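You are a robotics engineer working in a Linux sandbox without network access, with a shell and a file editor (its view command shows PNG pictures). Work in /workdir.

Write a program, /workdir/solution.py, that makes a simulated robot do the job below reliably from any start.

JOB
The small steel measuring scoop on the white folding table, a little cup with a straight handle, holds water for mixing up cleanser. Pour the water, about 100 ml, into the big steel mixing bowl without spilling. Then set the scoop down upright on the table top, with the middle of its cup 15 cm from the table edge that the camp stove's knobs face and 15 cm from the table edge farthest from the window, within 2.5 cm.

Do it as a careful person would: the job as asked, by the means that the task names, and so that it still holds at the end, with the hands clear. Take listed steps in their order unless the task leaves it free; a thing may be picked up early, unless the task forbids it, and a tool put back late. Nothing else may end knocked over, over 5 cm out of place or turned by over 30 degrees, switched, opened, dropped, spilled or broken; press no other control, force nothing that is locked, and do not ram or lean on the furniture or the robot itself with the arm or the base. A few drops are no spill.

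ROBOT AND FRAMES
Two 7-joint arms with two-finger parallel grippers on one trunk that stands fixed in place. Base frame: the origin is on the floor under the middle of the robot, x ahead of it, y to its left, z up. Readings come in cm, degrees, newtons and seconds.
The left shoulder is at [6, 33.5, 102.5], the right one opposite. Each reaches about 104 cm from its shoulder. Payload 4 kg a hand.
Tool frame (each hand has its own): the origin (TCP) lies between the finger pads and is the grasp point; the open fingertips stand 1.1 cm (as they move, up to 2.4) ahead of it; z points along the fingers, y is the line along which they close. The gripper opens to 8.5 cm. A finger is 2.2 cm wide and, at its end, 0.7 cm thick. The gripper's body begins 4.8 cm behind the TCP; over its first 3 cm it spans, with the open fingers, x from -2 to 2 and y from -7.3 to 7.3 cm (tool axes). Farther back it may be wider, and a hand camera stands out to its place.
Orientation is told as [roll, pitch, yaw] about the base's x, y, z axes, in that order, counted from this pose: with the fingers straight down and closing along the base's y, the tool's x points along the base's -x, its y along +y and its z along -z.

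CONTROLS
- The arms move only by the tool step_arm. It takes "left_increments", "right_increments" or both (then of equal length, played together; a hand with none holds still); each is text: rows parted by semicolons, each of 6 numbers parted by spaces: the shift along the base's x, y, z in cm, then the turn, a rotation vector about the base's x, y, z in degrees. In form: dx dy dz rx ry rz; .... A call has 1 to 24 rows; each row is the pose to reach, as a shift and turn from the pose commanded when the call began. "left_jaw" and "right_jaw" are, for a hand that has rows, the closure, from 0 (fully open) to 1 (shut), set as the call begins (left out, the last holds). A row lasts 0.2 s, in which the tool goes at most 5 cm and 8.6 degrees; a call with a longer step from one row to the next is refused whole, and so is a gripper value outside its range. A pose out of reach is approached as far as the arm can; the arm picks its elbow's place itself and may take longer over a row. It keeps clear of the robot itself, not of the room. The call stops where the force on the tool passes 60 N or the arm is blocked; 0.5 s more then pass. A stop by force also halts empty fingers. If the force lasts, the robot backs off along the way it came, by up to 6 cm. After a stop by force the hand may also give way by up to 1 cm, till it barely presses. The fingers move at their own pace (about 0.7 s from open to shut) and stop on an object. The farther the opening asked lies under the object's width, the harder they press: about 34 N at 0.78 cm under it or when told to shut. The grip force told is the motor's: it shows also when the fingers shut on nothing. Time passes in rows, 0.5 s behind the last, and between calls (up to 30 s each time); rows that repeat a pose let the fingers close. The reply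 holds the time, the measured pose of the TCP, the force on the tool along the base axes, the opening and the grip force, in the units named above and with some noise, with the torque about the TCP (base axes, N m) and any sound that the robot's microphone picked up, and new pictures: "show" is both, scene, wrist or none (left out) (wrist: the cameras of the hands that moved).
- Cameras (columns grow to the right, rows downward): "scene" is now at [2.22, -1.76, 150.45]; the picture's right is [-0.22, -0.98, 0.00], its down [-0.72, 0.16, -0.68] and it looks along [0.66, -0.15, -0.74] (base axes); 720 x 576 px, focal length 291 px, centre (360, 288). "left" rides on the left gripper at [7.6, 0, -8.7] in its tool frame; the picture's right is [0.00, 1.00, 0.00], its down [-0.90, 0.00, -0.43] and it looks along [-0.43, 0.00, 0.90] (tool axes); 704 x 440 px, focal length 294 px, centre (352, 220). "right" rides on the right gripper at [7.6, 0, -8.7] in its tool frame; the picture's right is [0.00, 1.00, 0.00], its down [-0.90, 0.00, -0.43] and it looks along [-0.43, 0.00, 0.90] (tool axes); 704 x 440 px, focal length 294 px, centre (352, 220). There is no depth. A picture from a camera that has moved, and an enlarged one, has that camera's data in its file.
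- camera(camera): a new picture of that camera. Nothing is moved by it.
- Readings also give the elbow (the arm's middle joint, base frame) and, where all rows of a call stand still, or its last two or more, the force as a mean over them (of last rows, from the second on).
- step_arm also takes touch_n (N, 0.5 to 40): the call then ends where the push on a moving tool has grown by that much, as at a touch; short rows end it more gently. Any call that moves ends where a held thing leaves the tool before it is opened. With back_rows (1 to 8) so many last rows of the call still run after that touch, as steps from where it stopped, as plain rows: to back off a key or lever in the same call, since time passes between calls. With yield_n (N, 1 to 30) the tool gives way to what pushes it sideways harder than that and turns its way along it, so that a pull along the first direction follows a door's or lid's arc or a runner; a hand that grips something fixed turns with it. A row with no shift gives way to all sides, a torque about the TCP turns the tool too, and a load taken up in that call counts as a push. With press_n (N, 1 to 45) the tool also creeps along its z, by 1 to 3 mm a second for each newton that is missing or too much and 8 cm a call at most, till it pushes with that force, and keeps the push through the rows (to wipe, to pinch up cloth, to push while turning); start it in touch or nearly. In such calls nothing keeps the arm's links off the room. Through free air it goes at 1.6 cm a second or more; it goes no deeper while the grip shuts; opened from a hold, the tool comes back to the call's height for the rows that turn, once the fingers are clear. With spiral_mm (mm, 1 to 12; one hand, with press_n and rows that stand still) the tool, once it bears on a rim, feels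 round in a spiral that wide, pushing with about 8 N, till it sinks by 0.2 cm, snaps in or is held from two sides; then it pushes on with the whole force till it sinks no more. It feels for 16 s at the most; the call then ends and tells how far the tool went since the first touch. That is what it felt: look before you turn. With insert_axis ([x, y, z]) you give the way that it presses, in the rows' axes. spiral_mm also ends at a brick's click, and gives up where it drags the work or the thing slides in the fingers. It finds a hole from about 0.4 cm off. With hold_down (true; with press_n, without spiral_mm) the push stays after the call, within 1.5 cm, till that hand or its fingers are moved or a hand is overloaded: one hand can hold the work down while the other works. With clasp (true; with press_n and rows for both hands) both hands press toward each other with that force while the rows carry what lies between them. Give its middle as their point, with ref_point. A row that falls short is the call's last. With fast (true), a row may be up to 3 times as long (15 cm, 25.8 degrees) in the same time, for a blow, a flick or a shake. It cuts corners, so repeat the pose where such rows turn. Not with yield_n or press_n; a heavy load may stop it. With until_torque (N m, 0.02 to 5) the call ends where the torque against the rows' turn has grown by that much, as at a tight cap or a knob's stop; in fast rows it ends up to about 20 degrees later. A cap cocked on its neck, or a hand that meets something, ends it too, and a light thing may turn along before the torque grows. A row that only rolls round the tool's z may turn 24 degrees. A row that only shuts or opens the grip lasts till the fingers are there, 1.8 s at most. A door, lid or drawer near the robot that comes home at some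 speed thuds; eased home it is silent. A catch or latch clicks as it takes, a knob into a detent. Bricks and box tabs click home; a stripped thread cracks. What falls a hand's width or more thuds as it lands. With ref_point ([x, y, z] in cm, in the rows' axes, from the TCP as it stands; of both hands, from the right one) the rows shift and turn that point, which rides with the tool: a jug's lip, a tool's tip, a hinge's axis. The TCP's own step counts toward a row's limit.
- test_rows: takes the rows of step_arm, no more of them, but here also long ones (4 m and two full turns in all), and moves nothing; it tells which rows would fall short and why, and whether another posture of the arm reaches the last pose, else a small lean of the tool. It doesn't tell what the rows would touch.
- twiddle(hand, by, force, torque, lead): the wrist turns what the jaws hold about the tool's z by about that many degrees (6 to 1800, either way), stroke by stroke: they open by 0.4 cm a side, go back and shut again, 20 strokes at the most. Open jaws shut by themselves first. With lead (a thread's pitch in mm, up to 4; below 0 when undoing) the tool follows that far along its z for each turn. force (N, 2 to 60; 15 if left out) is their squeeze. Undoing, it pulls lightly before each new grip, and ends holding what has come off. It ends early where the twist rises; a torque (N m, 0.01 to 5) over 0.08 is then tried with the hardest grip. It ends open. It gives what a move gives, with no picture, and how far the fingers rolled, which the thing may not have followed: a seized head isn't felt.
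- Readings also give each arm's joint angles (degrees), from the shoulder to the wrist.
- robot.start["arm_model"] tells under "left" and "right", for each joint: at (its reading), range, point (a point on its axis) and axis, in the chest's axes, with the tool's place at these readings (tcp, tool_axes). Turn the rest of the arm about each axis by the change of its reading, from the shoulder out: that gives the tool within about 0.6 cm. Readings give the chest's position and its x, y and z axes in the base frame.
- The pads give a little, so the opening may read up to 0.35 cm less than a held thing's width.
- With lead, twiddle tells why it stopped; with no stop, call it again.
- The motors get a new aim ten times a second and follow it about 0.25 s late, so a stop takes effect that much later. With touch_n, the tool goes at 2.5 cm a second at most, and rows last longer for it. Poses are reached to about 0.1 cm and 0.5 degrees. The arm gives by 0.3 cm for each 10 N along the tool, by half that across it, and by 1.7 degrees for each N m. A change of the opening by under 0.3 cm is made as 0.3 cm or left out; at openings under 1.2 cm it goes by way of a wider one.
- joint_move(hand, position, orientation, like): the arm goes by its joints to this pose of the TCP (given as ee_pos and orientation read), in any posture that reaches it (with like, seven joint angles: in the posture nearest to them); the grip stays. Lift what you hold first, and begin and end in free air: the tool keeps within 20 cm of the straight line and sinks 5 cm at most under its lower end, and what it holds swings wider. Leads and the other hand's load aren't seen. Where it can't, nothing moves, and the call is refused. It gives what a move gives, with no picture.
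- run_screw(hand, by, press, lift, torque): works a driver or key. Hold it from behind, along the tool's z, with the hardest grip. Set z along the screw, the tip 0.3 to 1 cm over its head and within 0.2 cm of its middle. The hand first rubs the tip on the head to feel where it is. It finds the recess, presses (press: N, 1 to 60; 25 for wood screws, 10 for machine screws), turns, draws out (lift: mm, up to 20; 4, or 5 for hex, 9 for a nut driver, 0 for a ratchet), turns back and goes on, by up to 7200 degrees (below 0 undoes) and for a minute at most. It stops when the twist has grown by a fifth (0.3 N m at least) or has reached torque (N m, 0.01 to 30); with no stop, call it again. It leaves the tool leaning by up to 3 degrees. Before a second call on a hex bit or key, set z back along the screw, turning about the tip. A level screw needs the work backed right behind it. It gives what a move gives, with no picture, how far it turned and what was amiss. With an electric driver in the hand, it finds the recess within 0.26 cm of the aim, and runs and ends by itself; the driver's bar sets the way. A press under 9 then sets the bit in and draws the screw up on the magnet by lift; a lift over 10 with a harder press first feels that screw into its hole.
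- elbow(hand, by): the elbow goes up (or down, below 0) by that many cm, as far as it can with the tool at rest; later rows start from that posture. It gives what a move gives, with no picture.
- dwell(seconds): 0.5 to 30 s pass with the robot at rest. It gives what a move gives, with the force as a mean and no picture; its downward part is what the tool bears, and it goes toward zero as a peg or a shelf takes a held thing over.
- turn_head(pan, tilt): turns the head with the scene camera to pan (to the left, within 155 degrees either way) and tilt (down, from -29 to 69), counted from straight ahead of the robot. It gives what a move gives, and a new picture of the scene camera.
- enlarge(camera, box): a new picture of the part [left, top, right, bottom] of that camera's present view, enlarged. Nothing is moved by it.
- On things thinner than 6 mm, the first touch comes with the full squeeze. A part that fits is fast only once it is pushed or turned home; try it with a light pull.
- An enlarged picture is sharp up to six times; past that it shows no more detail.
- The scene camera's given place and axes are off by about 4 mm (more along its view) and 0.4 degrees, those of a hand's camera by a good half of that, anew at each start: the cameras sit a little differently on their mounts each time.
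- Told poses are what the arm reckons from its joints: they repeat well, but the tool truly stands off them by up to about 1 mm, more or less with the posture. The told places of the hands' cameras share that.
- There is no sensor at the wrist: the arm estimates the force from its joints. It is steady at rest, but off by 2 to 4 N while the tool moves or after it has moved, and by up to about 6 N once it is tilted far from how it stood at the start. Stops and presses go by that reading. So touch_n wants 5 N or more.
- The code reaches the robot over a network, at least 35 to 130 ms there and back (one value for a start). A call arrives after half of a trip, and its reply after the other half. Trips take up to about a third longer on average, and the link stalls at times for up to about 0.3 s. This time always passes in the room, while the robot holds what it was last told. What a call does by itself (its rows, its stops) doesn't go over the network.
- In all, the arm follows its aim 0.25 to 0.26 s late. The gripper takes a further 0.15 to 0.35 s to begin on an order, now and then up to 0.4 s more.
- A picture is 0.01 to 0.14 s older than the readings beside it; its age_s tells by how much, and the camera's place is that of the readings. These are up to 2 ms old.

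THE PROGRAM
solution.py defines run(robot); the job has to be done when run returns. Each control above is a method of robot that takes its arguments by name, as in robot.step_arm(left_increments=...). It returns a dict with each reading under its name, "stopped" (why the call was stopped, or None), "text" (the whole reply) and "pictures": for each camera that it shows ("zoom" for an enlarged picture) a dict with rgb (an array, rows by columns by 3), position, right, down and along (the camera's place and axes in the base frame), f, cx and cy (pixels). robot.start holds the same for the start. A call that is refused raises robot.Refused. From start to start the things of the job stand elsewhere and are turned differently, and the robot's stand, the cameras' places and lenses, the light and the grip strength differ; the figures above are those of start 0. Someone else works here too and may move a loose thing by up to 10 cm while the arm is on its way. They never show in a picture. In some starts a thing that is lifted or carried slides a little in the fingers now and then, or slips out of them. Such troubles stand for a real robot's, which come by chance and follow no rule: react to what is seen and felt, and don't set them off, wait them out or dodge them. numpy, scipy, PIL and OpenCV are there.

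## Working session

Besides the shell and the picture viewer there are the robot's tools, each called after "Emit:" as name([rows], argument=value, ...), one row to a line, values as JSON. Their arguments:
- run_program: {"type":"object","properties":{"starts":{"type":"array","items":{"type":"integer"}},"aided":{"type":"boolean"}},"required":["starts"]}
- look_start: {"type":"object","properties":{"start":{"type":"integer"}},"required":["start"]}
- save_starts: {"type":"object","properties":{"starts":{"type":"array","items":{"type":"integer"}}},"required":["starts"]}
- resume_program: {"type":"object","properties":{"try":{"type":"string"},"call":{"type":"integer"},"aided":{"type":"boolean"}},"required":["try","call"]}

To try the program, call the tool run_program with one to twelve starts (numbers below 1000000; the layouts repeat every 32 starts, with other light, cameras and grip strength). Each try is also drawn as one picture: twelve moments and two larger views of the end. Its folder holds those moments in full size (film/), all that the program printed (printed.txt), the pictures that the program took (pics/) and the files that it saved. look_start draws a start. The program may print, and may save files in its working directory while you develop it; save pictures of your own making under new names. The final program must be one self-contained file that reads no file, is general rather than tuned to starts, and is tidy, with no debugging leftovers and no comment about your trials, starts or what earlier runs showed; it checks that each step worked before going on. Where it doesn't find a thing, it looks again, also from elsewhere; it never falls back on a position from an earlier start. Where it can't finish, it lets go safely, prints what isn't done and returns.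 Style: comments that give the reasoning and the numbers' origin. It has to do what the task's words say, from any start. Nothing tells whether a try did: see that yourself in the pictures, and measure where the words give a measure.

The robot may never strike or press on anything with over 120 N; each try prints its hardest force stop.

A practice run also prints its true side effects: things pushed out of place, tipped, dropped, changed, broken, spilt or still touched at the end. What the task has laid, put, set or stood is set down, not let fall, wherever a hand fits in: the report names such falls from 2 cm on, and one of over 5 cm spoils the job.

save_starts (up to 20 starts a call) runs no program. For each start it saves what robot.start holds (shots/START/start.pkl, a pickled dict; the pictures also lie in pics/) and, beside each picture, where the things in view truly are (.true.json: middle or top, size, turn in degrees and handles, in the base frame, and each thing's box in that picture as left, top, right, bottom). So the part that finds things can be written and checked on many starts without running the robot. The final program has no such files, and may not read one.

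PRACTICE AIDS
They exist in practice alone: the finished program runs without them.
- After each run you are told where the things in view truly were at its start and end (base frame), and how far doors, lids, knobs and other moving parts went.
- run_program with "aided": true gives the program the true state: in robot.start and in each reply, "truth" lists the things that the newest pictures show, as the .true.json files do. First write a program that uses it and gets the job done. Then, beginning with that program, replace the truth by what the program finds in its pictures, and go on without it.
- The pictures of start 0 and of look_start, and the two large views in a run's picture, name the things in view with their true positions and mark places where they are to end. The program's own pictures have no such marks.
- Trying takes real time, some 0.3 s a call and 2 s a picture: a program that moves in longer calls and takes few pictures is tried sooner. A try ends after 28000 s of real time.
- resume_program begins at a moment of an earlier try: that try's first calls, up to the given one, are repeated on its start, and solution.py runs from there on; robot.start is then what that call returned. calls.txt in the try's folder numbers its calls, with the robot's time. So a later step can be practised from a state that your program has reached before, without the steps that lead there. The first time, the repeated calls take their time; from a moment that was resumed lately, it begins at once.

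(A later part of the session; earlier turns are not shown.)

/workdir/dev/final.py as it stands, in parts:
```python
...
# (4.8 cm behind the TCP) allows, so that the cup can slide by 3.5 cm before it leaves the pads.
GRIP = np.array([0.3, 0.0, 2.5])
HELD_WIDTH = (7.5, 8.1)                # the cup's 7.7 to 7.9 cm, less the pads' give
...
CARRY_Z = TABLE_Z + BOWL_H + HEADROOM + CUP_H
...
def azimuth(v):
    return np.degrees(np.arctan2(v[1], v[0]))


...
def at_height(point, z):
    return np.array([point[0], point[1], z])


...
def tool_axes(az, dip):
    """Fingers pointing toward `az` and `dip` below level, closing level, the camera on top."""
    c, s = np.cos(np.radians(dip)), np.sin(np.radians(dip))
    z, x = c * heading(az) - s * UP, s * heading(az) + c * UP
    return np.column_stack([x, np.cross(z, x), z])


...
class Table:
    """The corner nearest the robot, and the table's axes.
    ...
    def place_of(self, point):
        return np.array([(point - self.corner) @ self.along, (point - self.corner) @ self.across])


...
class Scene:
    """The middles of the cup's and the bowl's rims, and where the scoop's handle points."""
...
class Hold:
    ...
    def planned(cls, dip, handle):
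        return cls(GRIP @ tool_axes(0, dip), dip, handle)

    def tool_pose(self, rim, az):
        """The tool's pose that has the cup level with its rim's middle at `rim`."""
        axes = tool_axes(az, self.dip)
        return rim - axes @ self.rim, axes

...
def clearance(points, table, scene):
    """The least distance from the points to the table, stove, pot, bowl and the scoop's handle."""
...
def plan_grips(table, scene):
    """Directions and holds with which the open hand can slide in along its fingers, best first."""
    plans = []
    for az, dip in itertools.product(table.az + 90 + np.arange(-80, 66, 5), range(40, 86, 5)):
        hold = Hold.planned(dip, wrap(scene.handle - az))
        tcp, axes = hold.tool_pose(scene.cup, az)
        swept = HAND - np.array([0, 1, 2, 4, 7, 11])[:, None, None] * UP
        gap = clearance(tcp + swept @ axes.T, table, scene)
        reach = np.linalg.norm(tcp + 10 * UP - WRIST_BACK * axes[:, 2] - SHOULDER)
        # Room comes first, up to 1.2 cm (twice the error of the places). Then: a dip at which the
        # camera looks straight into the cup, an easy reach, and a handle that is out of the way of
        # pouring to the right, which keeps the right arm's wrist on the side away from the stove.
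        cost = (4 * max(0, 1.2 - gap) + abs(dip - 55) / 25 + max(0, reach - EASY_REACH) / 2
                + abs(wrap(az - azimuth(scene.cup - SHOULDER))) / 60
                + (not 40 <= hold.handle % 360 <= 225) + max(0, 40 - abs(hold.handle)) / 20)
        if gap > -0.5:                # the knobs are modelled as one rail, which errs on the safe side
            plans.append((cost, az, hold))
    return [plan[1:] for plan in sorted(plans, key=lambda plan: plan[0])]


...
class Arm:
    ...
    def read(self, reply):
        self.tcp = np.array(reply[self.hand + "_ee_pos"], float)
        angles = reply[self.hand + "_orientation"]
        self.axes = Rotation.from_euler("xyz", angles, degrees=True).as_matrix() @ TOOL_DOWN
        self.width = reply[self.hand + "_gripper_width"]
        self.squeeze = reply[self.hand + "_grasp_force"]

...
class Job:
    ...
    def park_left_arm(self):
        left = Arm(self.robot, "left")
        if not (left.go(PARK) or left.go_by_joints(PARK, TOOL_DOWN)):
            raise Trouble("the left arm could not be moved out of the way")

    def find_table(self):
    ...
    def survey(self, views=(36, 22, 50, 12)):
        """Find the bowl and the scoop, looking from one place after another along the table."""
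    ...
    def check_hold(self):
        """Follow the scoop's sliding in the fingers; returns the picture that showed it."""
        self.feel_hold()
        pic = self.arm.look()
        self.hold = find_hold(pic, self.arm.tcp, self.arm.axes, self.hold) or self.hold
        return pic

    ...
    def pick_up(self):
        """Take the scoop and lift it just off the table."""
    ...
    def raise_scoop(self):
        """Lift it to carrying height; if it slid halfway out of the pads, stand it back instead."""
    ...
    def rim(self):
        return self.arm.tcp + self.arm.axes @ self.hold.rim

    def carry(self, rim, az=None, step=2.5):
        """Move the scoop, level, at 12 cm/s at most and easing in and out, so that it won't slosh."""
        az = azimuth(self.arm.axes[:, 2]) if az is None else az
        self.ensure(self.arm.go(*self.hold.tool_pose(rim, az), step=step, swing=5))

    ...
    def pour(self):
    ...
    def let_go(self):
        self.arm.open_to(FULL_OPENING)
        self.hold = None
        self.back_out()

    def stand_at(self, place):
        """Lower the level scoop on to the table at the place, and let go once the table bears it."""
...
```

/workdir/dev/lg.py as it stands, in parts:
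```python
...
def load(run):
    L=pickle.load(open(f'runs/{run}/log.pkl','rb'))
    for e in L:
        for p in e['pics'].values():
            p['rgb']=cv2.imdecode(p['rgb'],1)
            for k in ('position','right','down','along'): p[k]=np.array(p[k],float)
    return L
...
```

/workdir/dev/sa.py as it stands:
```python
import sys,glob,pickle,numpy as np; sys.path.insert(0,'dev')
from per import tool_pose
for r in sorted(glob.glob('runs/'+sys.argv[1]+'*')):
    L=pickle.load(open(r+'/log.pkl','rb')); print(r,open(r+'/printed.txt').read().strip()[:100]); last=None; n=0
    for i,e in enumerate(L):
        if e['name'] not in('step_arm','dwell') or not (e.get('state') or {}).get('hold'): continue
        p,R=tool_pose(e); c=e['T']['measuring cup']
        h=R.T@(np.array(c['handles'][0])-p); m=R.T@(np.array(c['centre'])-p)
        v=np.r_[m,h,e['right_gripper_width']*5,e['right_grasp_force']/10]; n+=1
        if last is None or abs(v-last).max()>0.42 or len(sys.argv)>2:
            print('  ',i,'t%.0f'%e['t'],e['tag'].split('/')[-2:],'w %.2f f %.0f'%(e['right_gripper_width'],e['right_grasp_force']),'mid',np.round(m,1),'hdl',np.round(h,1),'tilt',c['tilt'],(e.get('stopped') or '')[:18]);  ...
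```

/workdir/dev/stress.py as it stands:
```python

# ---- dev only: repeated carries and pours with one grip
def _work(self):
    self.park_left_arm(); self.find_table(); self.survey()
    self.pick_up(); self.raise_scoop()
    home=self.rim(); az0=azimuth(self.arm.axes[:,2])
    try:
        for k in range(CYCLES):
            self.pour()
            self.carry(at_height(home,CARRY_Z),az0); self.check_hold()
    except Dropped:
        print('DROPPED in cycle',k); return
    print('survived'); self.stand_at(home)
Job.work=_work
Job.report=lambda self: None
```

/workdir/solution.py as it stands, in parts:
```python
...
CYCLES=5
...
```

```bash
cd /workdir && cp dev/final.py dev/final_021.py && python3 - <<'E'
s=open('dev/final.py').read()
s=s.replace("GRIP = np.array([0.3, 0.0, 2.5])","GRIP = np.array([0.4, 0.0, -1.6])")
s=s.replace("return cls(GRIP @ tool_axes(0, dip), dip, handle)","return cls(GRIP, dip, handle)")
s=s.replace("range(40, 86, 5)","range(45, 86, 5)")
open('dev/final.py','w').write(s)
E
(cat dev/final.py; echo "CYCLES=3"; cat dev/stress.py dev/wrap.py) > solution.py
```

```text
(no output)
```

Emit:
run_program(starts=[50,43,17,4], aided=true)

```text
start 50: the program ran to its end; ended at 181 s after 82 calls; force stops 0; side effects: none; picture: runs/025_start50/film.png
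truly, at the start (base frame, cm): measuring cup middle [45.7, 12.7, 76.6], turned 135.0 degrees; steel mixing bowl middle [81.3, -15.7, 77.9], turned -55.0 degrees; glass pot lid middle [82.9, 34.5, 103.9], turned -97.0 degrees; left burner knob middle [75.4, 19.0, 78.8], turned to 0.0 degrees (shut 0.0, open 160.0)
truly, at the end (base frame, cm): measuring cup middle [59.6, 13.1, 76.6], turned -9.0 degrees; steel mixing bowl middle [81.3, -15.7, 77.9], turned -55.0 degrees; berry skin middle [56.2, 1.3, 74.2], turned -5.0 degrees; berry skin middle [53.6, 0.1, 74.0], turned -4.0 degrees; igniter button middle [82.0, 12.7, 79.2], slid to -0.0 (shut 0.0, open 0.6); left burner knob middle [75.4, 19.0, 78.8], turned to 0.0 degrees (shut 0.0, open 160.0)
truly, parts that move: left burner knob turns from 0 (shut) to 160 (open) degrees: 0 at the start, 0 to 0 on the way, 0 at the end; igniter button slides from 0 (shut) to 6 (open) mm: -0 at the start, -0 to -0 on the way, -0 at the end; right burner knob turns from 0 (shut) to 160 (open) degrees: 0 at the start, 0 to 0 on the way, 0 at the end; right wind shield turns from 90 (shut) to 0 (open) degrees: 0 at the start, 0 to 0 on the way, 0 at the end; left wind shield turns from 90 (shut) to 0 (open) degrees: 0 at the start, 0 to 0 on the way, 0 at the end
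Stopped: the bowl was not found under the scoop

start 43: the program ran to its end; ended at 123 s after 57 calls; force stops 0; side effects: none; picture: runs/025_start43/film.png
truly, at the start (base frame, cm): measuring cup middle [52.4, 12.5, 76.6], turned 135.0 degrees; steel mixing bowl middle [75.5, -17.3, 77.9], turned -50.0 degrees; glass pot lid middle [75.9, 34.4, 103.9], turned -97.0 degrees; berry skin middle [49.1, 1.3, 74.2], turned -5.0 degrees
truly, at the end (base frame, cm): measuring cup middle [59.6, 4.4, 76.6], turned 137.0 degrees; steel mixing bowl middle [75.5, -17.3, 77.9], turned -50.0 degrees; berry skin middle [49.1, 1.3, 74.2], turned -5.0 degrees; berry skin middle [46.6, 0.1, 74.0], turned -4.0 degrees; igniter button middle [74.9, 12.7, 79.2], slid to -0.0 (shut 0.0, open 0.6); left burner knob middle [68.3, 18.9, 78.8], turned to 0.0 degrees (shut 0.0, open 160.0); right burner knob middle [81.1, 6.1, 78.8], turned to 0.0 degrees (shut 0.0, open 160.0); shop towel middle [81.2, -16.4, 74.0], its own corners [[62.8, -15.7, 74.0], [81.9, -34.8, 74.2], [99.6, -17.1, 74.1], [80.5, 2.0, 74.1]], 100% lying open; stove grate middle [82.9, 27.3, 81.4], turned -45.0 degrees; camp stove middle [83.3, 26.7, 78.6], turned -45.0 degrees; stock pot middle [75.9, 34.3, 92.0], turned -45.0 degrees; glass pot lid middle [75.9, 34.4, 103.9], turned -97.0 degrees
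truly, parts that move: igniter button slides from 0 (shut) to 6 (open) mm: -0 at the start, -0 to -0 on the way, -0 at the end; right burner knob turns from 0 (shut) to 160 (open) degrees: 0 at the start, 0 to 0 on the way, 0 at the end; left burner knob turns from 0 (shut) to 160 (open) degrees: 0 at the start, 0 to 0 on the way, 0 at the end; left wind shield turns from 90 (shut) to 0 (open) degrees: 0 at the start, 0 to 0 on the way, 0 at the end; right wind shield turns from 90 (shut) to 0 (open) degrees: 0 at the start, 0 to 0 on the way, 0 at the end
DROPPED in cycle 2

start 17: the program crashed; ended at 47 s after 28 calls; force stops 0; side effects: none; picture: runs/025_start17/film.png
truly, at the start (base frame, cm): measuring cup middle [56.8, 13.4, 76.6], turned 135.0 degrees; steel mixing bowl middle [75.6, -24.4, 77.9], turned -45.0 degrees; glass pot lid middle [72.3, 30.9, 103.9], turned -97.0 degrees; stock pot middle [72.4, 30.7, 92.0], turned -45.0 degrees; left burner knob middle [64.8, 15.4, 78.8], turned to 0.0 degrees (shut 0.0, open 160.0); berry skin middle [45.6, -2.3, 74.2], turned -5.0 degrees; left wind shield middle [62.5, 47.4, 90.1], turned to 0.0 degrees (shut 90.0, open 0.0); igniter button middle [71.4, 9.2, 79.2], slid to -0.0 (shut 0.0, open 0.6)
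truly, at the end (base frame, cm): measuring cup middle [56.4, 13.1, 76.6], turned 141.0 degrees; steel mixing bowl middle [75.6, -24.4, 77.9], turned -45.0 degrees; left burner knob middle [64.8, 15.4, 78.8], turned to 0.0 degrees (shut 0.0, open 160.0); igniter button middle [71.4, 9.2, 79.2], slid to -0.0 (shut 0.0, open 0.6); right burner knob middle [77.6, 2.6, 78.8], turned to 0.0 degrees (shut 0.0, open 160.0); berry skin middle [45.6, -2.3, 74.2], turned -5.0 degrees; stove grate middle [79.4, 23.8, 81.4], turned -45.0 degrees; camp stove middle [79.8, 23.2, 78.6], turned -45.0 degrees; stock pot middle [72.4, 30.7, 92.0], turned -45.0 degrees; glass pot lid middle [72.3, 30.9, 103.9], turned -97.0 degrees; shop towel middle [77.6, -19.9, 74.0], its own corners [[59.3, -19.2, 74.1], [78.4, -38.3, 74.2], [96.0, -20.6, 74.1], [76.9, -1.5, 74.1]], 100% lying open; right wind shield middle [101.1, 7.8, 90.5], turned to 0.0 degrees (shut 90.0, open 0.0); left wind shield middle [62.5, 47.4, 90.1], turned to 0.0 degrees (shut 90.0, open 0.0)
truly, parts that move: left burner knob turns from 0 (shut) to 160 (open) degrees: 0 at the start, 0 to 0 on the way, 0 at the end; left wind shield turns from 90 (shut) to 0 (open) degrees: 0 at the start, 0 to 0 on the way, 0 at the end; igniter button slides from 0 (shut) to 6 (open) mm: -0 at the start, -0 to -0 on the way, -0 at the end; right burner knob turns from 0 (shut) to 160 (open) degrees: 0 at the start, 0 to 0 on the way, 0 at the end; right wind shield turns from 90 (shut) to 0 (open) degrees: 0 at the start, 0 to 0 on the way, 0 at the end; stove lid turns from 0 (shut) to 90 (open) degrees: 90 at the start, 90 to 90 on the way, 90 at the end
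Traceback (most recent call last):
  File "solution.py", line 968, in run
    try: _run(r)
         ~~~~^^^
  File "solution.py", line 916, in run
    job.work()
    ~~~~~~~~^^
  File "solution.py", line 930, in _work
    home=self.rim(); az0=azimuth(self.arm.axes[:,2])
  File "solution.py", line 753, in rim
    return self.arm.tcp + self.arm.axes @ self.hold.rim
                                          ^^^^^^^^^^^^^
AttributeError: 'NoneType' object has no attribute 'rim'

start 4: the program ran to its end; ended at 166 s after 76 calls; force stops 0; side effects: none; picture: runs/025_start4/film.png
truly, at the start (base frame, cm): measuring cup middle [47.7, 4.8, 76.6], turned 135.0 degrees; steel mixing bowl middle [70.4, -19.7, 77.9], turned -141.0 degrees; glass pot lid middle [72.3, 30.9, 103.9], turned -97.0 degrees; left burner knob middle [64.8, 15.4, 78.8], turned to 0.0 degrees (shut 0.0, open 160.0); stock pot middle [72.4, 30.7, 92.0], turned -45.0 degrees; berry skin middle [45.6, -2.3, 74.2], turned -5.0 degrees; left wind shield middle [62.5, 47.4, 90.1], turned to 0.0 degrees (shut 90.0, open 0.0); igniter button middle [71.4, 9.2, 79.2], slid to -0.0 (shut 0.0, open 0.6); stove grate middle [79.4, 23.8, 81.4], turned -45.0 degrees
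truly, at the end (base frame, cm): measuring cup middle [48.3, 4.4, 76.6], turned 134.0 degrees; steel mixing bowl middle [70.4, -19.7, 77.9], turned -141.0 degrees; berry skin middle [45.6, -2.3, 74.2], turned -5.0 degrees; left burner knob middle [64.8, 15.4, 78.8], turned to 0.0 degrees (shut 0.0, open 160.0); igniter button middle [71.4, 9.2, 79.2], slid to -0.0 (shut 0.0, open 0.6); right burner knob middle [77.6, 2.6, 78.8], turned to 0.0 degrees (shut 0.0, open 160.0); stock pot middle [72.4, 30.7, 92.0], turned -45.0 degrees; stove grate middle [79.4, 23.8, 81.4], turned -45.0 degrees; camp stove middle [79.8, 23.2, 78.6], turned -45.0 degrees; shop towel middle [77.6, -19.9, 74.0], its own corners [[59.3, -19.2, 74.1], [78.4, -38.3, 74.2], [96.0, -20.6, 74.1], [76.9, -1.5, 74.1]], 100% lying open; glass pot lid middle [72.3, 30.9, 103.9], turned -97.0 degrees; left wind shield middle [62.5, 47.4, 90.1], turned to 0.0 degrees (shut 90.0, open 0.0)
truly, parts that move: left burner knob turns from 0 (shut) to 160 (open) degrees: 0 at the start, 0 to 0 on the way, 0 at the end; left wind shield turns from 90 (shut) to 0 (open) degrees: 0 at the start, 0 to 0 on the way, 0 at the end; igniter button slides from 0 (shut) to 6 (open) mm: -0 at the start, -0 to -0 on the way, -0 at the end; right burner knob turns from 0 (shut) to 160 (open) degrees: 0 at the start, 0 to 0 on the way, 0 at the end; right wind shield turns from 90 (shut) to 0 (open) degrees: 0 at the start, 0 to 0 on the way, 0 at the end
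survived
```

```bash
cd /workdir && python3 dev/sa.py 025
```

```text
runs/025_start17 Traceback (most recent call last):
  File "<frozen runpy>", line 203, in _run_module_as_main
  File 
   16 t29 ['pick_up', 'tighten'] w 7.87 f 19 mid [ 1.6 -3.   2.4] hdl [ 5.7 -6.6  2.4] tilt 0 
   20 t35 ['raise_scoop', 'carry'] w 7.76 f 19 mid [-0.3 -3.3  3.8] hdl [ 3.5 -7.1  3.7] tilt 1 
   27 t44 ['stand_at', 'let_go'] w 8.51 f 0 mid [-0.5 -3.3  3.8] hdl [ 3.4 -7.1  3.8] tilt 0 
runs/025_start4 survived
   16 t27 ['pick_up', 'tighten'] w 7.75 f 17 mid [-4.3 -1.9 -1.6] hdl [-6.4 -3.9 -6.1] tilt 0 
   33 t68 ['_work', 'pour'] w 7.72 f 20 mid [-4.2 -1.7 -1.3] hdl [-6.8 -3.9 -5.6] tilt 6 
   49 t108 ['_work', 'pour'] w 7.72 f 20 mid [-4.1 -1.7 -0.9] hdl [-7.  -3.9 -5.1] tilt 4 
   54 t119 ['go_over_bowl', 'carry'] w 7.72 f 20 mid [-4.2 -1.7 -0.7] hdl [-7.4 -3.9 -4.4] tilt 5 
   63 t140 ['_work', 'pour'] w 7.72 f 20 mid [-4.2 -1.8 -0.4] hdl [-7.5 -4.  -3.9] tilt 104 
   65 t148 ['_work', 'pour'] w 7.72 f 19 mid [-4.1 -1.6  0. ] hdl [-7.9 -3.9 -3.1] tilt 11 
   75 t164 ['stand_at', 'let_go'] w 8.53 f 0 mid [-4.2 -1.6  0.2] hdl [-8.  -3.7 -3.1] tilt 0 
runs/025_start43 DROPPED in cycle 2
   16 t27 ['pick_up', 'tighten'] w 7.84 f 18 mid [-3.9 -2.1 -1.4] hdl [-6.  -4.5 -5.8] tilt 0 
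   22 t39 ['go_over_bowl', 'carry'] w 7.77 f 18 mid [-4.1 -1.8 -1.5] hdl [-6.2 -4.  -6. ] tilt 0 
   26 t47 ['_work', 'pour'] w 7.73 f 18 mid [-4.  -1.8 -1.1] hdl [-6.5 -3.9 -5.5] tilt 41 
   28 t56 ['_work', 'pour'] w 7.73 f 17 mid [-3.9 -1.8 -1. ] hdl [-6.7 -4.  -5. ] tilt 101 
   33 t68 ['_work', 'pour'] w 7.73 f 17 mid [-3.9 -1.7 -0.7] hdl [-6.9 -3.9 -4.5] tilt 13 
   49 t110 ['_work', 'pour'] w 7.73 f 17 mid [-3.7 -1.7 -0.4] hdl [-7.2 -3.9 -4. ] tilt 6 
   54 t120 ['go_over_bowl', 'carry'] w 7.40 f 0 mid [-4.1 -3.3  9.3] hdl [-7.  -6.2  5.8] tilt 0 stopped in row 9 (
   56 t122 ['feel_hold', 'tighten'] w 7.07 f 0 mid [-4.1 -3.3  9.3] hdl [-7.  -6.2  5.8] tilt 0 
   57 t123 ['feel_hold', 'tighten'] w 6.81 f 0 mid [-4.1 -3.3  9.3] hdl [-7.  -6.1  5.8] tilt 0 
runs/025_start50 Stopped: the bowl was not found under the scoop
   16 t28 ['pick_up', 'tighten'] w 7.84 f 21 mid [-4.  -2.1 -1.4] hdl [-6.  -4.6 -5.7] tilt 0 
   40 t86 ['go_over_bowl', 'carry'] w 7.72 f 20 mid [-4.  -1.8 -1.2] hdl [-6.6 -4.  -5.3] tilt 8 
   44 t94 ['_work', 'pour'] w 7.72 f 19 mid [-3.7 -1.7 -0.6] hdl [-7.1 -3.9 -4.3] tilt 37 
   50 t113 ['_work', 'pour'] w 7.72 f 20 mid [-3.5 -1.7 -0. ] hdl [-7.3 -3.9 -3.2] tilt 26 
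   54 t123 ['_work', 'carry'] w 7.72 f 20 mid [-3.7 -1.7  0.4] hdl [-7.9 -4.  -2.2] tilt 8 
   62 t136 ['go_over_bowl', 'carry'] w 7.72 f 19 mid [-3.6 -1.6  0.6] hdl [-7.9 -3.9 -1.7] tilt 4 
   79 t169 ['stand_at', 'let_go'] w 8.52 f 0 mid [-3.4 -1.5  0.8] hdl [-7.9 -3.6 -1.7] tilt 0 
```

```bash
cd /workdir && cat dev/t4.py; cat > dev/t5.py <<'E'
import sys,glob,pickle,numpy as np; sys.path.insert(0,'dev')
import final as F
seen={}
for r in sorted(glob.glob('runs/0[12][19]_*')+glob.glob('runs/009_*')):
    try: L=pickle.load(open(r+'/log.pkl','rb'))
    except Exception: continue
    n=int(r.split('start')[1])%32
    S=[e['state'] for e in L if (e.get('state') or {}).get('scene')]
    if S: seen[n]=S[0]
def gap(table,scene,az,hold):
    tcp,axes=hold.tool_pose(scene.cup,az); swept=F.HAND-np.array([0,1,2,4,7,11])[:,None,None]*F.UP
    return F.clearance(tcp+swept@axes.T,table,scene)
if len(sys.argv)>1: F.GRIP=np.array([float(sys.argv[1]),0,float(sys.argv[2])])
for n in sorted(seen):
    t=F.Table(**seen[n]['table']); sc=F.Scene(**{k:seen[n]['scene'][k] for k in('cup','handle','bowl')})
    P=F.plan_grips(t,sc); out=''
    for name,sel in (('best',P),('A',[p for p in P if p[1].handle%360<120]),('B',[p for p in P if 120<=p[1].handle%360<=225])):
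        out+=f' | {name} '+(f'az {sel[0][0]:.0f} dip {sel[0][1].dip} h {sel[0][1].handle:.0f} gap {gap(t,sc,*sel[0]):.1f}' if sel else '-')
    print(n,np.round(t.place_of(sc.cup)),np.round(t.place_of(sc.bowl)),out)
E
python3 dev/t5.py 1.0 -2.2
```

```text
import sys,glob,pickle; sys.path.insert(0,'dev')
from final import *
for r in sorted(glob.glob('runs/00[89]*'))+sorted(glob.glob('runs/019*')):
    L=pickle.load(open(r+'/log.pkl','rb'))
    e=[e for e in L if e['name']=='test_rows'][0]; T=Table(**e['state']['table']); S=Scene(**e['state']['scene'])
    az,h=plan_grips(T,S)[0]; tcp,axes=h.tool_pose(S.cup,az)
    print(r[9:],np.round(T.place_of(S.cup)),round(az),h.dip,round(h.handle),'gap %.1f'%clearance(tcp+HAND@axes.T,T,S),end=' | ')
0 [38. 16.] [61. 11.]  | best az -20 dip 65 h 155 gap 1.5 | A az 85 dip 65 h 50 gap 1.2 | B az -20 dip 65 h 155 gap 1.5
1 [28. 23.] [58. 16.]  | best az 90 dip 55 h 45 gap 1.4 | A az 90 dip 55 h 45 gap 1.4 | B az -15 dip 65 h 150 gap 1.0
2 [17.  8.] [54. 14.]  | best az 90 dip 55 h 45 gap 1.4 | A az 90 dip 55 h 45 gap 1.4 | B az -20 dip 65 h 155 gap 1.5
3 [24. 14.] [61. 11.]  | best az 90 dip 55 h 45 gap 1.4 | A az 90 dip 55 h 45 gap 1.4 | B az -20 dip 65 h 155 gap 1.5
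4 [24. 12.] [53. 11.]  | best az 90 dip 55 h 45 gap 1.4 | A az 90 dip 55 h 45 gap 1.4 | B az -20 dip 65 h 155 gap 1.5
5 [16.  8.] [50. 12.]  | best az 90 dip 55 h 45 gap 1.4 | A az 90 dip 55 h 45 gap 1.4 | B az -20 dip 65 h 155 gap 1.5
6 [34. 12.] [57. 13.]  | best az -20 dip 60 h 154 gap 1.2 | A az 90 dip 85 h 44 gap 1.3 | B az -20 dip 60 h 154 gap 1.2
7 [41.  4.] [60. 12.]  | best az -20 dip 60 h 154 gap 1.2 | A az 30 dip 55 h 104 gap -0.1 | B az -20 dip 60 h 154 gap 1.2
8 [33. 27.] [62. 12.]  | best az 30 dip 55 h 106 gap -0.1 | A az 30 dip 55 h 106 gap -0.1 | B az 15 dip 65 h 121 gap -0.3
9 [37. 11.] [60. 15.]  | best az -20 dip 65 h 155 gap 1.5 | A az 105 dip 80 h 30 gap 1.3 | B az -20 dip 65 h 155 gap 1.5
10 [40. 23.] [62. 12.]  | best az -20 dip 65 h 155 gap 1.2 | A az 85 dip 75 h 50 gap 1.4 | B az -20 dip 65 h 155 gap 1.2
11 [22. 16.] [56. 12.]  | best az 90 dip 55 h 45 gap 1.4 | A az 90 dip 55 h 45 gap 1.4 | B az -20 dip 65 h 155 gap 1.4
12 [37. 17.] [60. 12.]  | best az -20 dip 65 h 155 gap 1.5 | A az 85 dip 65 h 50 gap 1.1 | B az -20 dip 65 h 155 gap 1.5
13 [41.  7.] [61. 12.]  | best az -20 dip 65 h 155 gap 1.5 | A az 30 dip 55 h 105 gap -0.1 | B az -20 dip 65 h 155 gap 1.5
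14 [33. 22.] [54. 14.]  | best az -20 dip 65 h 155 gap 1.4 | A az 80 dip 75 h 55 gap 1.1 | B az -20 dip 65 h 155 gap 1.4
15 [38. 16.] [61. 12.]  | best az -15 dip 65 h 151 gap 1.1 | A az 85 dip 65 h 51 gap 1.2 | B az -15 dip 65 h 151 gap 1.1
16 [34. 11.] [61. 12.]  | best az 90 dip 55 h 45 gap 1.4 | A az 90 dip 55 h 45 gap 1.4 | B az -20 dip 65 h 155 gap 1.4
17 [25. 25.] [60. 12.]  | best az 85 dip 55 h 50 gap 1.1 | A az 85 dip 55 h 50 gap 1.1 | B az -5 dip 60 h 140 gap 0.1
18 [13.  7.] [54. 13.]  | best az 90 dip 55 h 45 gap 1.4 | A az 90 dip 55 h 45 gap 1.4 | B az -20 dip 65 h 155 gap 1.5
19 [27. 18.] [61. 12.]  | best az 85 dip 55 h 49 gap 1.2 | A az 85 dip 55 h 49 gap 1.2 | B az -20 dip 60 h 154 gap 1.2
```

```bash
cd /workdir && sed -i 's/^GRIP = .*/GRIP = np.array([1.0, 0.0, -2.2])/; s/range(45, 86, 5)/range(55, 86, 5)/' dev/final.py && cat > dev/stress.py <<'E'

# ---- dev only: repeated carries and pours with one grip
def _work(self):
    self.park_left_arm(); self.find_table(); self.survey()
    k=0
    for attempt in range(4):
      try:
        self.pick_up()
        if self.raise_scoop():
            home=self.rim(); az0=azimuth(self.arm.axes[:,2])
            while k<CYCLES:
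                self.pour(); k+=1
                self.carry(at_height(home,CARRY_Z),az0); self.check_hold()
            print('survived'); self.stand_at(home); return
        print('regrip')
      except Dropped:
        print('DROPPED in cycle',k); self.let_go()
      self.survey()
Job.work=_work
Job.report=lambda self: None
E
(cat dev/final.py; echo "CYCLES=3"; cat dev/stress.py dev/wrap.py) > solution.py
```

```text
(no output)
```

Emit:
run_program(starts=[50,43,17,4], aided=true)

```text
start 50: the program ran to its end; ended at 183 s after 82 calls; force stops 0; side effects: none; picture: runs/026_start50/film.png
truly, at the start (base frame, cm): measuring cup middle [45.7, 12.7, 76.6], turned 135.0 degrees; steel mixing bowl middle [81.3, -15.7, 77.9], turned -55.0 degrees; glass pot lid middle [82.9, 34.5, 103.9], turned -97.0 degrees; left burner knob middle [75.4, 19.0, 78.8], turned to 0.0 degrees (shut 0.0, open 160.0)
truly, at the end (base frame, cm): measuring cup middle [45.4, 12.3, 76.6], turned 142.0 degrees; steel mixing bowl middle [81.3, -15.7, 77.9], turned -55.0 degrees; berry skin middle [53.6, 0.1, 74.0], turned -4.0 degrees; berry skin middle [56.2, 1.3, 74.2], turned -5.0 degrees; left burner knob middle [75.4, 19.0, 78.8], turned to 0.0 degrees (shut 0.0, open 160.0); igniter button middle [82.0, 12.7, 79.2], slid to -0.0 (shut 0.0, open 0.6); right burner knob middle [88.2, 6.2, 78.8], turned to 0.0 degrees (shut 0.0, open 160.0)
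truly, parts that move: left burner knob turns from 0 (shut) to 160 (open) degrees: 0 at the start, 0 to 0 on the way, 0 at the end; igniter button slides from 0 (shut) to 6 (open) mm: -0 at the start, -0 to -0 on the way, -0 at the end; right burner knob turns from 0 (shut) to 160 (open) degrees: 0 at the start, 0 to 0 on the way, 0 at the end; right wind shield turns from 90 (shut) to 0 (open) degrees: 0 at the start, 0 to 0 on the way, 0 at the end
survived

start 43: the program ran to its end; ended at 178 s after 82 calls; force stops 0; side effects: none; picture: runs/026_start43/film.png
truly, at the start (base frame, cm): measuring cup middle [52.4, 12.5, 76.6], turned 135.0 degrees; steel mixing bowl middle [75.5, -17.3, 77.9], turned -50.0 degrees; glass pot lid middle [75.9, 34.4, 103.9], turned -97.0 degrees; berry skin middle [49.1, 1.3, 74.2], turned -5.0 degrees
truly, at the end (base frame, cm): measuring cup middle [52.1, 12.2, 76.6], turned 141.0 degrees; steel mixing bowl middle [75.5, -17.3, 77.9], turned -50.0 degrees; berry skin middle [49.1, 1.3, 74.2], turned -5.0 degrees; left burner knob middle [68.3, 18.9, 78.8], turned to 0.0 degrees (shut 0.0, open 160.0); igniter button middle [74.9, 12.7, 79.2], slid to -0.0 (shut 0.0, open 0.6); right burner knob middle [81.1, 6.1, 78.8], turned to 0.0 degrees (shut 0.0, open 160.0); shop towel middle [81.2, -16.4, 74.0], its own corners [[62.8, -15.7, 74.1], [81.9, -34.8, 74.2], [99.6, -17.1, 74.1], [80.5, 2.0, 74.1]], 100% lying open; stove grate middle [82.9, 27.3, 81.4], turned -45.0 degrees; camp stove middle [83.3, 26.7, 78.6], turned -45.0 degrees; stock pot middle [75.9, 34.3, 92.0], turned -45.0 degrees; glass pot lid middle [75.9, 34.4, 103.9], turned -97.0 degrees
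truly, parts that move: igniter button slides from 0 (shut) to 6 (open) mm: -0 at the start, -0 to -0 on the way, -0 at the end; right burner knob turns from 0 (shut) to 160 (open) degrees: 0 at the start, 0 to 0 on the way, 0 at the end; left burner knob turns from 0 (shut) to 160 (open) degrees: 0 at the start, 0 to 0 on the way, 0 at the end; left wind shield turns from 90 (shut) to 0 (open) degrees: 0 at the start, 0 to 0 on the way, 0 at the end; right wind shield turns from 90 (shut) to 0 (open) degrees: 0 at the start, 0 to 0 on the way, 0 at the end
survived

start 17: the program ran to its end; ended at 182 s after 82 calls; force stops 0; side effects: none; picture: runs/026_start17/film.png
truly, at the start (base frame, cm): measuring cup middle [56.8, 13.4, 76.6], turned 135.0 degrees; steel mixing bowl middle [75.6, -24.4, 77.9], turned -45.0 degrees; glass pot lid middle [72.3, 30.9, 103.9], turned -97.0 degrees; stock pot middle [72.4, 30.7, 92.0], turned -45.0 degrees; left burner knob middle [64.8, 15.4, 78.8], turned to 0.0 degrees (shut 0.0, open 160.0); berry skin middle [45.6, -2.3, 74.2], turned -5.0 degrees; left wind shield middle [62.5, 47.4, 90.1], turned to 0.0 degrees (shut 90.0, open 0.0); igniter button middle [71.4, 9.2, 79.2], slid to -0.0 (shut 0.0, open 0.6)
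truly, at the end (base frame, cm): measuring cup middle [56.7, 13.2, 76.6], turned 136.0 degrees; steel mixing bowl middle [75.6, -24.4, 77.9], turned -45.0 degrees; left burner knob middle [64.8, 15.4, 78.8], turned to 0.0 degrees (shut 0.0, open 160.0); igniter button middle [71.4, 9.2, 79.2], slid to -0.0 (shut 0.0, open 0.6); berry skin middle [45.6, -2.3, 74.2], turned -5.0 degrees; right burner knob middle [77.6, 2.6, 78.8], turned to 0.0 degrees (shut 0.0, open 160.0); stove grate middle [79.4, 23.8, 81.4], turned -45.0 degrees; camp stove middle [79.8, 23.2, 78.6], turned -45.0 degrees; stock pot middle [72.4, 30.7, 92.0], turned -45.0 degrees; shop towel middle [77.6, -19.9, 74.0], its own corners [[59.3, -19.2, 74.1], [78.4, -38.3, 74.2], [96.0, -20.6, 74.1], [76.9, -1.5, 74.1]], 100% lying open; glass pot lid middle [72.3, 30.9, 103.9], turned -97.0 degrees; left wind shield middle [62.5, 47.4, 90.1], turned to 0.0 degrees (shut 90.0, open 0.0); right wind shield middle [101.1, 7.8, 90.5], turned to 0.0 degrees (shut 90.0, open 0.0)
truly, parts that move: left burner knob turns from 0 (shut) to 160 (open) degrees: 0 at the start, 0 to 0 on the way, 0 at the end; left wind shield turns from 90 (shut) to 0 (open) degrees: 0 at the start, 0 to 0 on the way, 0 at the end; igniter button slides from 0 (shut) to 6 (open) mm: -0 at the start, -0 to -0 on the way, -0 at the end; right burner knob turns from 0 (shut) to 160 (open) degrees: 0 at the start, 0 to 0 on the way, 0 at the end; right wind shield turns from 90 (shut) to 0 (open) degrees: 0 at the start, 0 to 0 on the way, 0 at the end; stove lid turns from 0 (shut) to 90 (open) degrees: 90 at the start, 90 to 90 on the way, 90 at the end
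survived

start 4: the program ran to its end; ended at 181 s after 82 calls; force stops 0; side effects: none; picture: runs/026_start4/film.png
truly, at the start (base frame, cm): measuring cup middle [47.7, 4.8, 76.6], turned 135.0 degrees; steel mixing bowl middle [70.4, -19.7, 77.9], turned -141.0 degrees; glass pot lid middle [72.3, 30.9, 103.9], turned -97.0 degrees; left burner knob middle [64.8, 15.4, 78.8], turned to 0.0 degrees (shut 0.0, open 160.0); stock pot middle [72.4, 30.7, 92.0], turned -45.0 degrees; berry skin middle [45.6, -2.3, 74.2], turned -5.0 degrees; left wind shield middle [62.5, 47.4, 90.1], turned to 0.0 degrees (shut 90.0, open 0.0); igniter button middle [71.4, 9.2, 79.2], slid to -0.0 (shut 0.0, open 0.6); stove grate middle [79.4, 23.8, 81.4], turned -45.0 degrees
truly, at the end (base frame, cm): measuring cup middle [47.5, 4.2, 76.6], turned 142.0 degrees; steel mixing bowl middle [70.4, -19.7, 77.9], turned -141.0 degrees; berry skin middle [45.6, -2.3, 74.2], turned -5.0 degrees; berry skin middle [43.0, -3.4, 74.0], turned -4.0 degrees; left burner knob middle [64.8, 15.4, 78.8], turned to 0.0 degrees (shut 0.0, open 160.0); igniter button middle [71.4, 9.2, 79.2], slid to -0.0 (shut 0.0, open 0.6); right burner knob middle [77.6, 2.6, 78.8], turned to 0.0 degrees (shut 0.0, open 160.0); shop towel middle [77.6, -19.9, 74.0], its own corners [[59.3, -19.2, 74.0], [78.4, -38.3, 74.2], [96.0, -20.6, 74.1], [76.9, -1.5, 74.1]], 100% lying open; stove grate middle [79.4, 23.8, 81.4], turned -45.0 degrees; camp stove middle [79.8, 23.2, 78.6], turned -45.0 degrees; stock pot middle [72.4, 30.7, 92.0], turned -45.0 degrees; left wind shield middle [62.5, 47.4, 90.1], turned to 0.0 degrees (shut 90.0, open 0.0); glass pot lid middle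 [72.3, 30.9, 103.9], turned -97.0 degrees
truly, parts that move: left burner knob turns from 0 (shut) to 160 (open) degrees: 0 at the start, 0 to 0 on the way, 0 at the end; left wind shield turns from 90 (shut) to 0 (open) degrees: 0 at the start, 0 to 0 on the way, 0 at the end; igniter button slides from 0 (shut) to 6 (open) mm: -0 at the start, -0 to -0 on the way, -0 at the end; right burner knob turns from 0 (shut) to 160 (open) degrees: 0 at the start, 0 to 0 on the way, 0 at the end; right wind shield turns from 90 (shut) to 0 (open) degrees: 0 at the start, 0 to 0 on the way, 0 at the end
survived
```

```bash
cd /workdir && python3 dev/sa.py 026
```

```text
runs/026_start17 survived
   16 t28 ['pick_up', 'tighten'] w 7.76 f 18 mid [ 2.2 -3.2  1.5] hdl [ 6.1 -7.   1. ] tilt 0 
   37 t78 ['_work', 'carry'] w 7.67 f 17 mid [ 2.  -3.3  1.2] hdl [ 5.9 -7.1  1.2] tilt 1 
   51 t114 ['_work', 'pour'] w 7.67 f 18 mid [ 2.4 -3.4  1.1] hdl [ 6.3 -7.1  0.6] tilt 34 
   69 t159 ['_work', 'pour'] w 7.67 f 17 mid [ 3.  -3.3  0.8] hdl [ 6.7 -7.1 -0.1] tilt 34 
   81 t179 ['stand_at', 'let_go'] w 8.51 f 0 mid [ 2.8 -3.3  0.9] hdl [ 6.7 -7.   0.1] tilt 0 
runs/026_start4 survived
   16 t26 ['pick_up', 'tighten'] w 7.88 f 17 mid [ 2.  -2.8  1.7] hdl [ 6.2 -6.3  1.7] tilt 0 
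   44 t87 ['_work', 'pour'] w 7.75 f 17 mid [ 1.9 -3.2  1.6] hdl [ 5.9 -6.8  1.6] tilt 0 
   52 t114 ['_work', 'pour'] w 7.68 f 18 mid [ 2.1 -3.3  1.2] hdl [ 6.1 -7.   1.1] tilt 1 
   81 t178 ['stand_at', 'let_go'] w 8.53 f 0 mid [ 2.  -3.1  1.2] hdl [ 5.9 -7.   1.3] tilt 0 
runs/026_start43 survived
   16 t26 ['pick_up', 'tighten'] w 7.84 f 19 mid [ 2.1 -3.   1.6] hdl [ 6.2 -6.4  1.6] tilt 1 
   28 t52 ['_work', 'pour'] w 7.73 f 16 mid [ 2.5 -3.1  1.4] hdl [ 6.4 -7.   1.2] tilt 79 
   51 t110 ['_work', 'pour'] w 7.70 f 17 mid [ 2.9 -3.3  1. ] hdl [ 6.7 -7.   0.5] tilt 35 
   81 t175 ['stand_at', 'let_go'] w 8.51 f 0 mid [ 2.9 -3.3  1.1] hdl [ 6.6 -7.2  0.4] tilt 0 
runs/026_start50 survived
   16 t28 ['pick_up', 'tighten'] w 7.84 f 20 mid [ 2.1 -3.   1.6] hdl [ 6.2 -6.4  1.6] tilt 0 
   29 t59 ['_work', 'pour'] w 7.76 f 16 mid [ 2.2 -3.1  1.5] hdl [ 6.2 -6.8  1.5] tilt 106 
   81 t180 ['stand_at', 'let_go'] w 8.52 f 0 mid [ 2.1 -3.3  1.3] hdl [ 6.  -7.   1.2] tilt 0 
```

```bash
cd /workdir && (sed 's/(not 40 <= hold.handle % 360 <= 225)/2 * (not 120 <= hold.handle % 360 <= 225)/' dev/final.py; echo "CYCLES=3"; cat dev/stress.py dev/wrap.py) > solution.py; grep -n "120 <= hold" solution.py
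```

```text
489:                + 2 * (not 120 <= hold.handle % 360 <= 225) + max(0, 40 - abs(hold.handle)) / 20)
```

Emit:
run_program(starts=[50,43,4,47], aided=true)

```text
start 50: the program ran to its end; ended at 152 s after 84 calls; force stops 0; side effects: spilled 13 ml or g; steel bowl was pushed out of place; something was spilt; picture: runs/027_start50/film.png
truly, at the start (base frame, cm): measuring cup middle [45.7, 12.7, 76.6], turned 135.0 degrees; steel mixing bowl middle [81.3, -15.7, 77.9], turned -55.0 degrees; glass pot lid middle [82.9, 34.5, 103.9], turned -97.0 degrees; left burner knob middle [75.4, 19.0, 78.8], turned to 0.0 degrees (shut 0.0, open 160.0)
truly, at the end (base frame, cm): measuring cup middle [52.1, 12.5, 76.6], turned -161.0 degrees; steel mixing bowl middle [73.1, -12.2, 77.9], turned -61.0 degrees; berry skin middle [56.2, 1.3, 74.2], turned -5.0 degrees; igniter button middle [82.0, 12.7, 79.2], slid to -0.0 (shut 0.0, open 0.6); left burner knob middle [75.4, 19.0, 78.8], turned to 0.0 degrees (shut 0.0, open 160.0)
truly, parts that move: left burner knob turns from 0 (shut) to 160 (open) degrees: 0 at the start, 0 to 0 on the way, 0 at the end; igniter button slides from 0 (shut) to 6 (open) mm: -0 at the start, -0 to -0 on the way, -0 at the end; right burner knob turns from 0 (shut) to 160 (open) degrees: 0 at the start, 0 to 0 on the way, 0 at the end; right wind shield turns from 90 (shut) to 0 (open) degrees: 0 at the start, 0 to 0 on the way, 0 at the end; left wind shield turns from 90 (shut) to 0 (open) degrees: 0 at the start, 0 to 0 on the way, 0 at the end
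DROPPED in cycle 0
Stopped: the arm was stopped on its way with the scoop

start 43: the program ran to its end; ended at 169 s after 76 calls; force stops 0; side effects: none; picture: runs/027_start43/film.png
truly, at the start (base frame, cm): measuring cup middle [52.4, 12.5, 76.6], turned 135.0 degrees; steel mixing bowl middle [75.5, -17.3, 77.9], turned -50.0 degrees; glass pot lid middle [75.9, 34.4, 103.9], turned -97.0 degrees; berry skin middle [49.1, 1.3, 74.2], turned -5.0 degrees
truly, at the end (base frame, cm): measuring cup middle [52.6, 12.5, 76.6], turned 134.0 degrees; steel mixing bowl middle [75.5, -17.3, 77.9], turned -50.0 degrees; berry skin middle [49.1, 1.3, 74.2], turned -5.0 degrees; berry skin middle [46.6, 0.1, 74.0], turned -4.0 degrees; left burner knob middle [68.3, 18.9, 78.8], turned to 0.0 degrees (shut 0.0, open 160.0); igniter button middle [74.9, 12.7, 79.2], slid to -0.0 (shut 0.0, open 0.6); right burner knob middle [81.1, 6.1, 78.8], turned to 0.0 degrees (shut 0.0, open 160.0); stock pot middle [75.9, 34.3, 92.0], turned -45.0 degrees; stove grate middle [82.9, 27.3, 81.4], turned -45.0 degrees; camp stove middle [83.3, 26.7, 78.6], turned -45.0 degrees; glass pot lid middle [75.9, 34.4, 103.9], turned -97.0 degrees; shop towel middle [81.2, -16.4, 74.0], its own corners [[62.8, -15.7, 74.0], [81.9, -34.8, 74.2], [99.6, -17.1, 74.1], [80.5, 2.0, 74.1]], 100% lying open; left wind shield middle [66.1, 50.9, 90.1], turned to 0.0 degrees (shut 90.0, open 0.0)
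truly, parts that move: igniter button slides from 0 (shut) to 6 (open) mm: -0 at the start, -0 to -0 on the way, -0 at the end; right burner knob turns from 0 (shut) to 160 (open) degrees: 0 at the start, 0 to 0 on the way, 0 at the end; left burner knob turns from 0 (shut) to 160 (open) degrees: 0 at the start, 0 to 0 on the way, 0 at the end; left wind shield turns from 90 (shut) to 0 (open) degrees: 0 at the start, 0 to 0 on the way, 0 at the end; right wind shield turns from 90 (shut) to 0 (open) degrees: 0 at the start, 0 to 0 on the way, 0 at the end
survived

start 4: the program ran to its end; ended at 166 s after 76 calls; force stops 0; side effects: none; picture: runs/027_start4/film.png
truly, at the start (base frame, cm): measuring cup middle [47.7, 4.8, 76.6], turned 135.0 degrees; steel mixing bowl middle [70.4, -19.7, 77.9], turned -141.0 degrees; glass pot lid middle [72.3, 30.9, 103.9], turned -97.0 degrees; left burner knob middle [64.8, 15.4, 78.8], turned to 0.0 degrees (shut 0.0, open 160.0); stock pot middle [72.4, 30.7, 92.0], turned -45.0 degrees; berry skin middle [45.6, -2.3, 74.2], turned -5.0 degrees; left wind shield middle [62.5, 47.4, 90.1], turned to 0.0 degrees (shut 90.0, open 0.0); igniter button middle [71.4, 9.2, 79.2], slid to -0.0 (shut 0.0, open 0.6); stove grate middle [79.4, 23.8, 81.4], turned -45.0 degrees
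truly, at the end (base frame, cm): measuring cup middle [48.0, 4.9, 76.6], turned 134.0 degrees; steel mixing bowl middle [70.4, -19.7, 77.9], turned -141.0 degrees; berry skin middle [45.6, -2.3, 74.2], turned -5.0 degrees; left burner knob middle [64.8, 15.4, 78.8], turned to 0.0 degrees (shut 0.0, open 160.0); igniter button middle [71.4, 9.2, 79.2], slid to -0.0 (shut 0.0, open 0.6); right burner knob middle [77.6, 2.6, 78.8], turned to 0.0 degrees (shut 0.0, open 160.0); stock pot middle [72.4, 30.7, 92.0], turned -45.0 degrees; stove grate middle [79.4, 23.8, 81.4], turned -45.0 degrees; camp stove middle [79.8, 23.2, 78.6], turned -45.0 degrees; shop towel middle [77.6, -19.9, 74.0], its own corners [[59.3, -19.2, 74.0], [78.4, -38.3, 74.2], [96.0, -20.6, 74.1], [76.9, -1.5, 74.1]], 100% lying open; glass pot lid middle [72.3, 30.9, 103.9], turned -97.0 degrees; left wind shield middle [62.5, 47.4, 90.1], turned to 0.0 degrees (shut 90.0, open 0.0)
truly, parts that move: left burner knob turns from 0 (shut) to 160 (open) degrees: 0 at the start, 0 to 0 on the way, 0 at the end; left wind shield turns from 90 (shut) to 0 (open) degrees: 0 at the start, 0 to 0 on the way, 0 at the end; igniter button slides from 0 (shut) to 6 (open) mm: -0 at the start, -0 to -0 on the way, -0 at the end; right burner knob turns from 0 (shut) to 160 (open) degrees: 0 at the start, 0 to 0 on the way, 0 at the end; right wind shield turns from 90 (shut) to 0 (open) degrees: 0 at the start, 0 to 0 on the way, 0 at the end
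survived

start 47: the program ran to its end; ended at 163 s after 84 calls; force stops 0; side effects: none; picture: runs/027_start47/film.png
truly, at the start (base frame, cm): measuring cup middle [70.6, 1.7, 76.6], turned 135.0 degrees; steel mixing bowl middle [86.2, -20.8, 77.9], turned -45.0 degrees; berry skin middle [56.2, 1.3, 74.2], turned -5.0 degrees; left burner knob middle [75.4, 19.0, 78.8], turned to 0.0 degrees (shut 0.0, open 160.0); glass pot lid middle [82.9, 34.5, 103.9], turned -97.0 degrees
truly, at the end (base frame, cm): measuring cup middle [70.7, 1.6, 76.6], turned 132.0 degrees; steel mixing bowl middle [86.2, -20.8, 77.9], turned -45.0 degrees; igniter button middle [82.0, 12.7, 79.2], slid to -0.0 (shut 0.0, open 0.6); right burner knob middle [88.2, 6.2, 78.8], turned to 0.0 degrees (shut 0.0, open 160.0); berry skin middle [56.2, 1.3, 74.2], turned -5.0 degrees; left burner knob middle [75.4, 19.0, 78.8], turned to 0.0 degrees (shut 0.0, open 160.0); berry skin middle [53.6, 0.1, 74.0], turned -4.0 degrees; shop towel middle [88.3, -16.4, 74.0], its own corners [[69.9, -15.7, 74.1], [89.0, -34.7, 74.2], [106.6, -17.1, 74.1], [87.5, 2.0, 74.1]], 100% lying open; stove grate middle [90.0, 27.4, 81.4], turned -45.0 degrees; camp stove middle [90.4, 26.8, 78.6], turned -45.0 degrees; stock pot middle [83.0, 34.3, 92.0], turned -45.0 degrees; glass pot lid middle [82.9, 34.5, 103.9], turned -97.0 degrees; right wind shield middle [111.7, 11.4, 90.5], turned to 0.0 degrees (shut 90.0, open 0.0)
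truly, parts that move: left burner knob turns from 0 (shut) to 160 (open) degrees: 0 at the start, 0 to 0 on the way, 0 at the end; igniter button slides from 0 (shut) to 6 (open) mm: -0 at the start, -0 to -0 on the way, -0 at the end; right burner knob turns from 0 (shut) to 160 (open) degrees: 0 at the start, 0 to 0 on the way, 0 at the end; right wind shield turns from 90 (shut) to 0 (open) degrees: 0 at the start, 0 to 0 on the way, 0 at the end
survived
```

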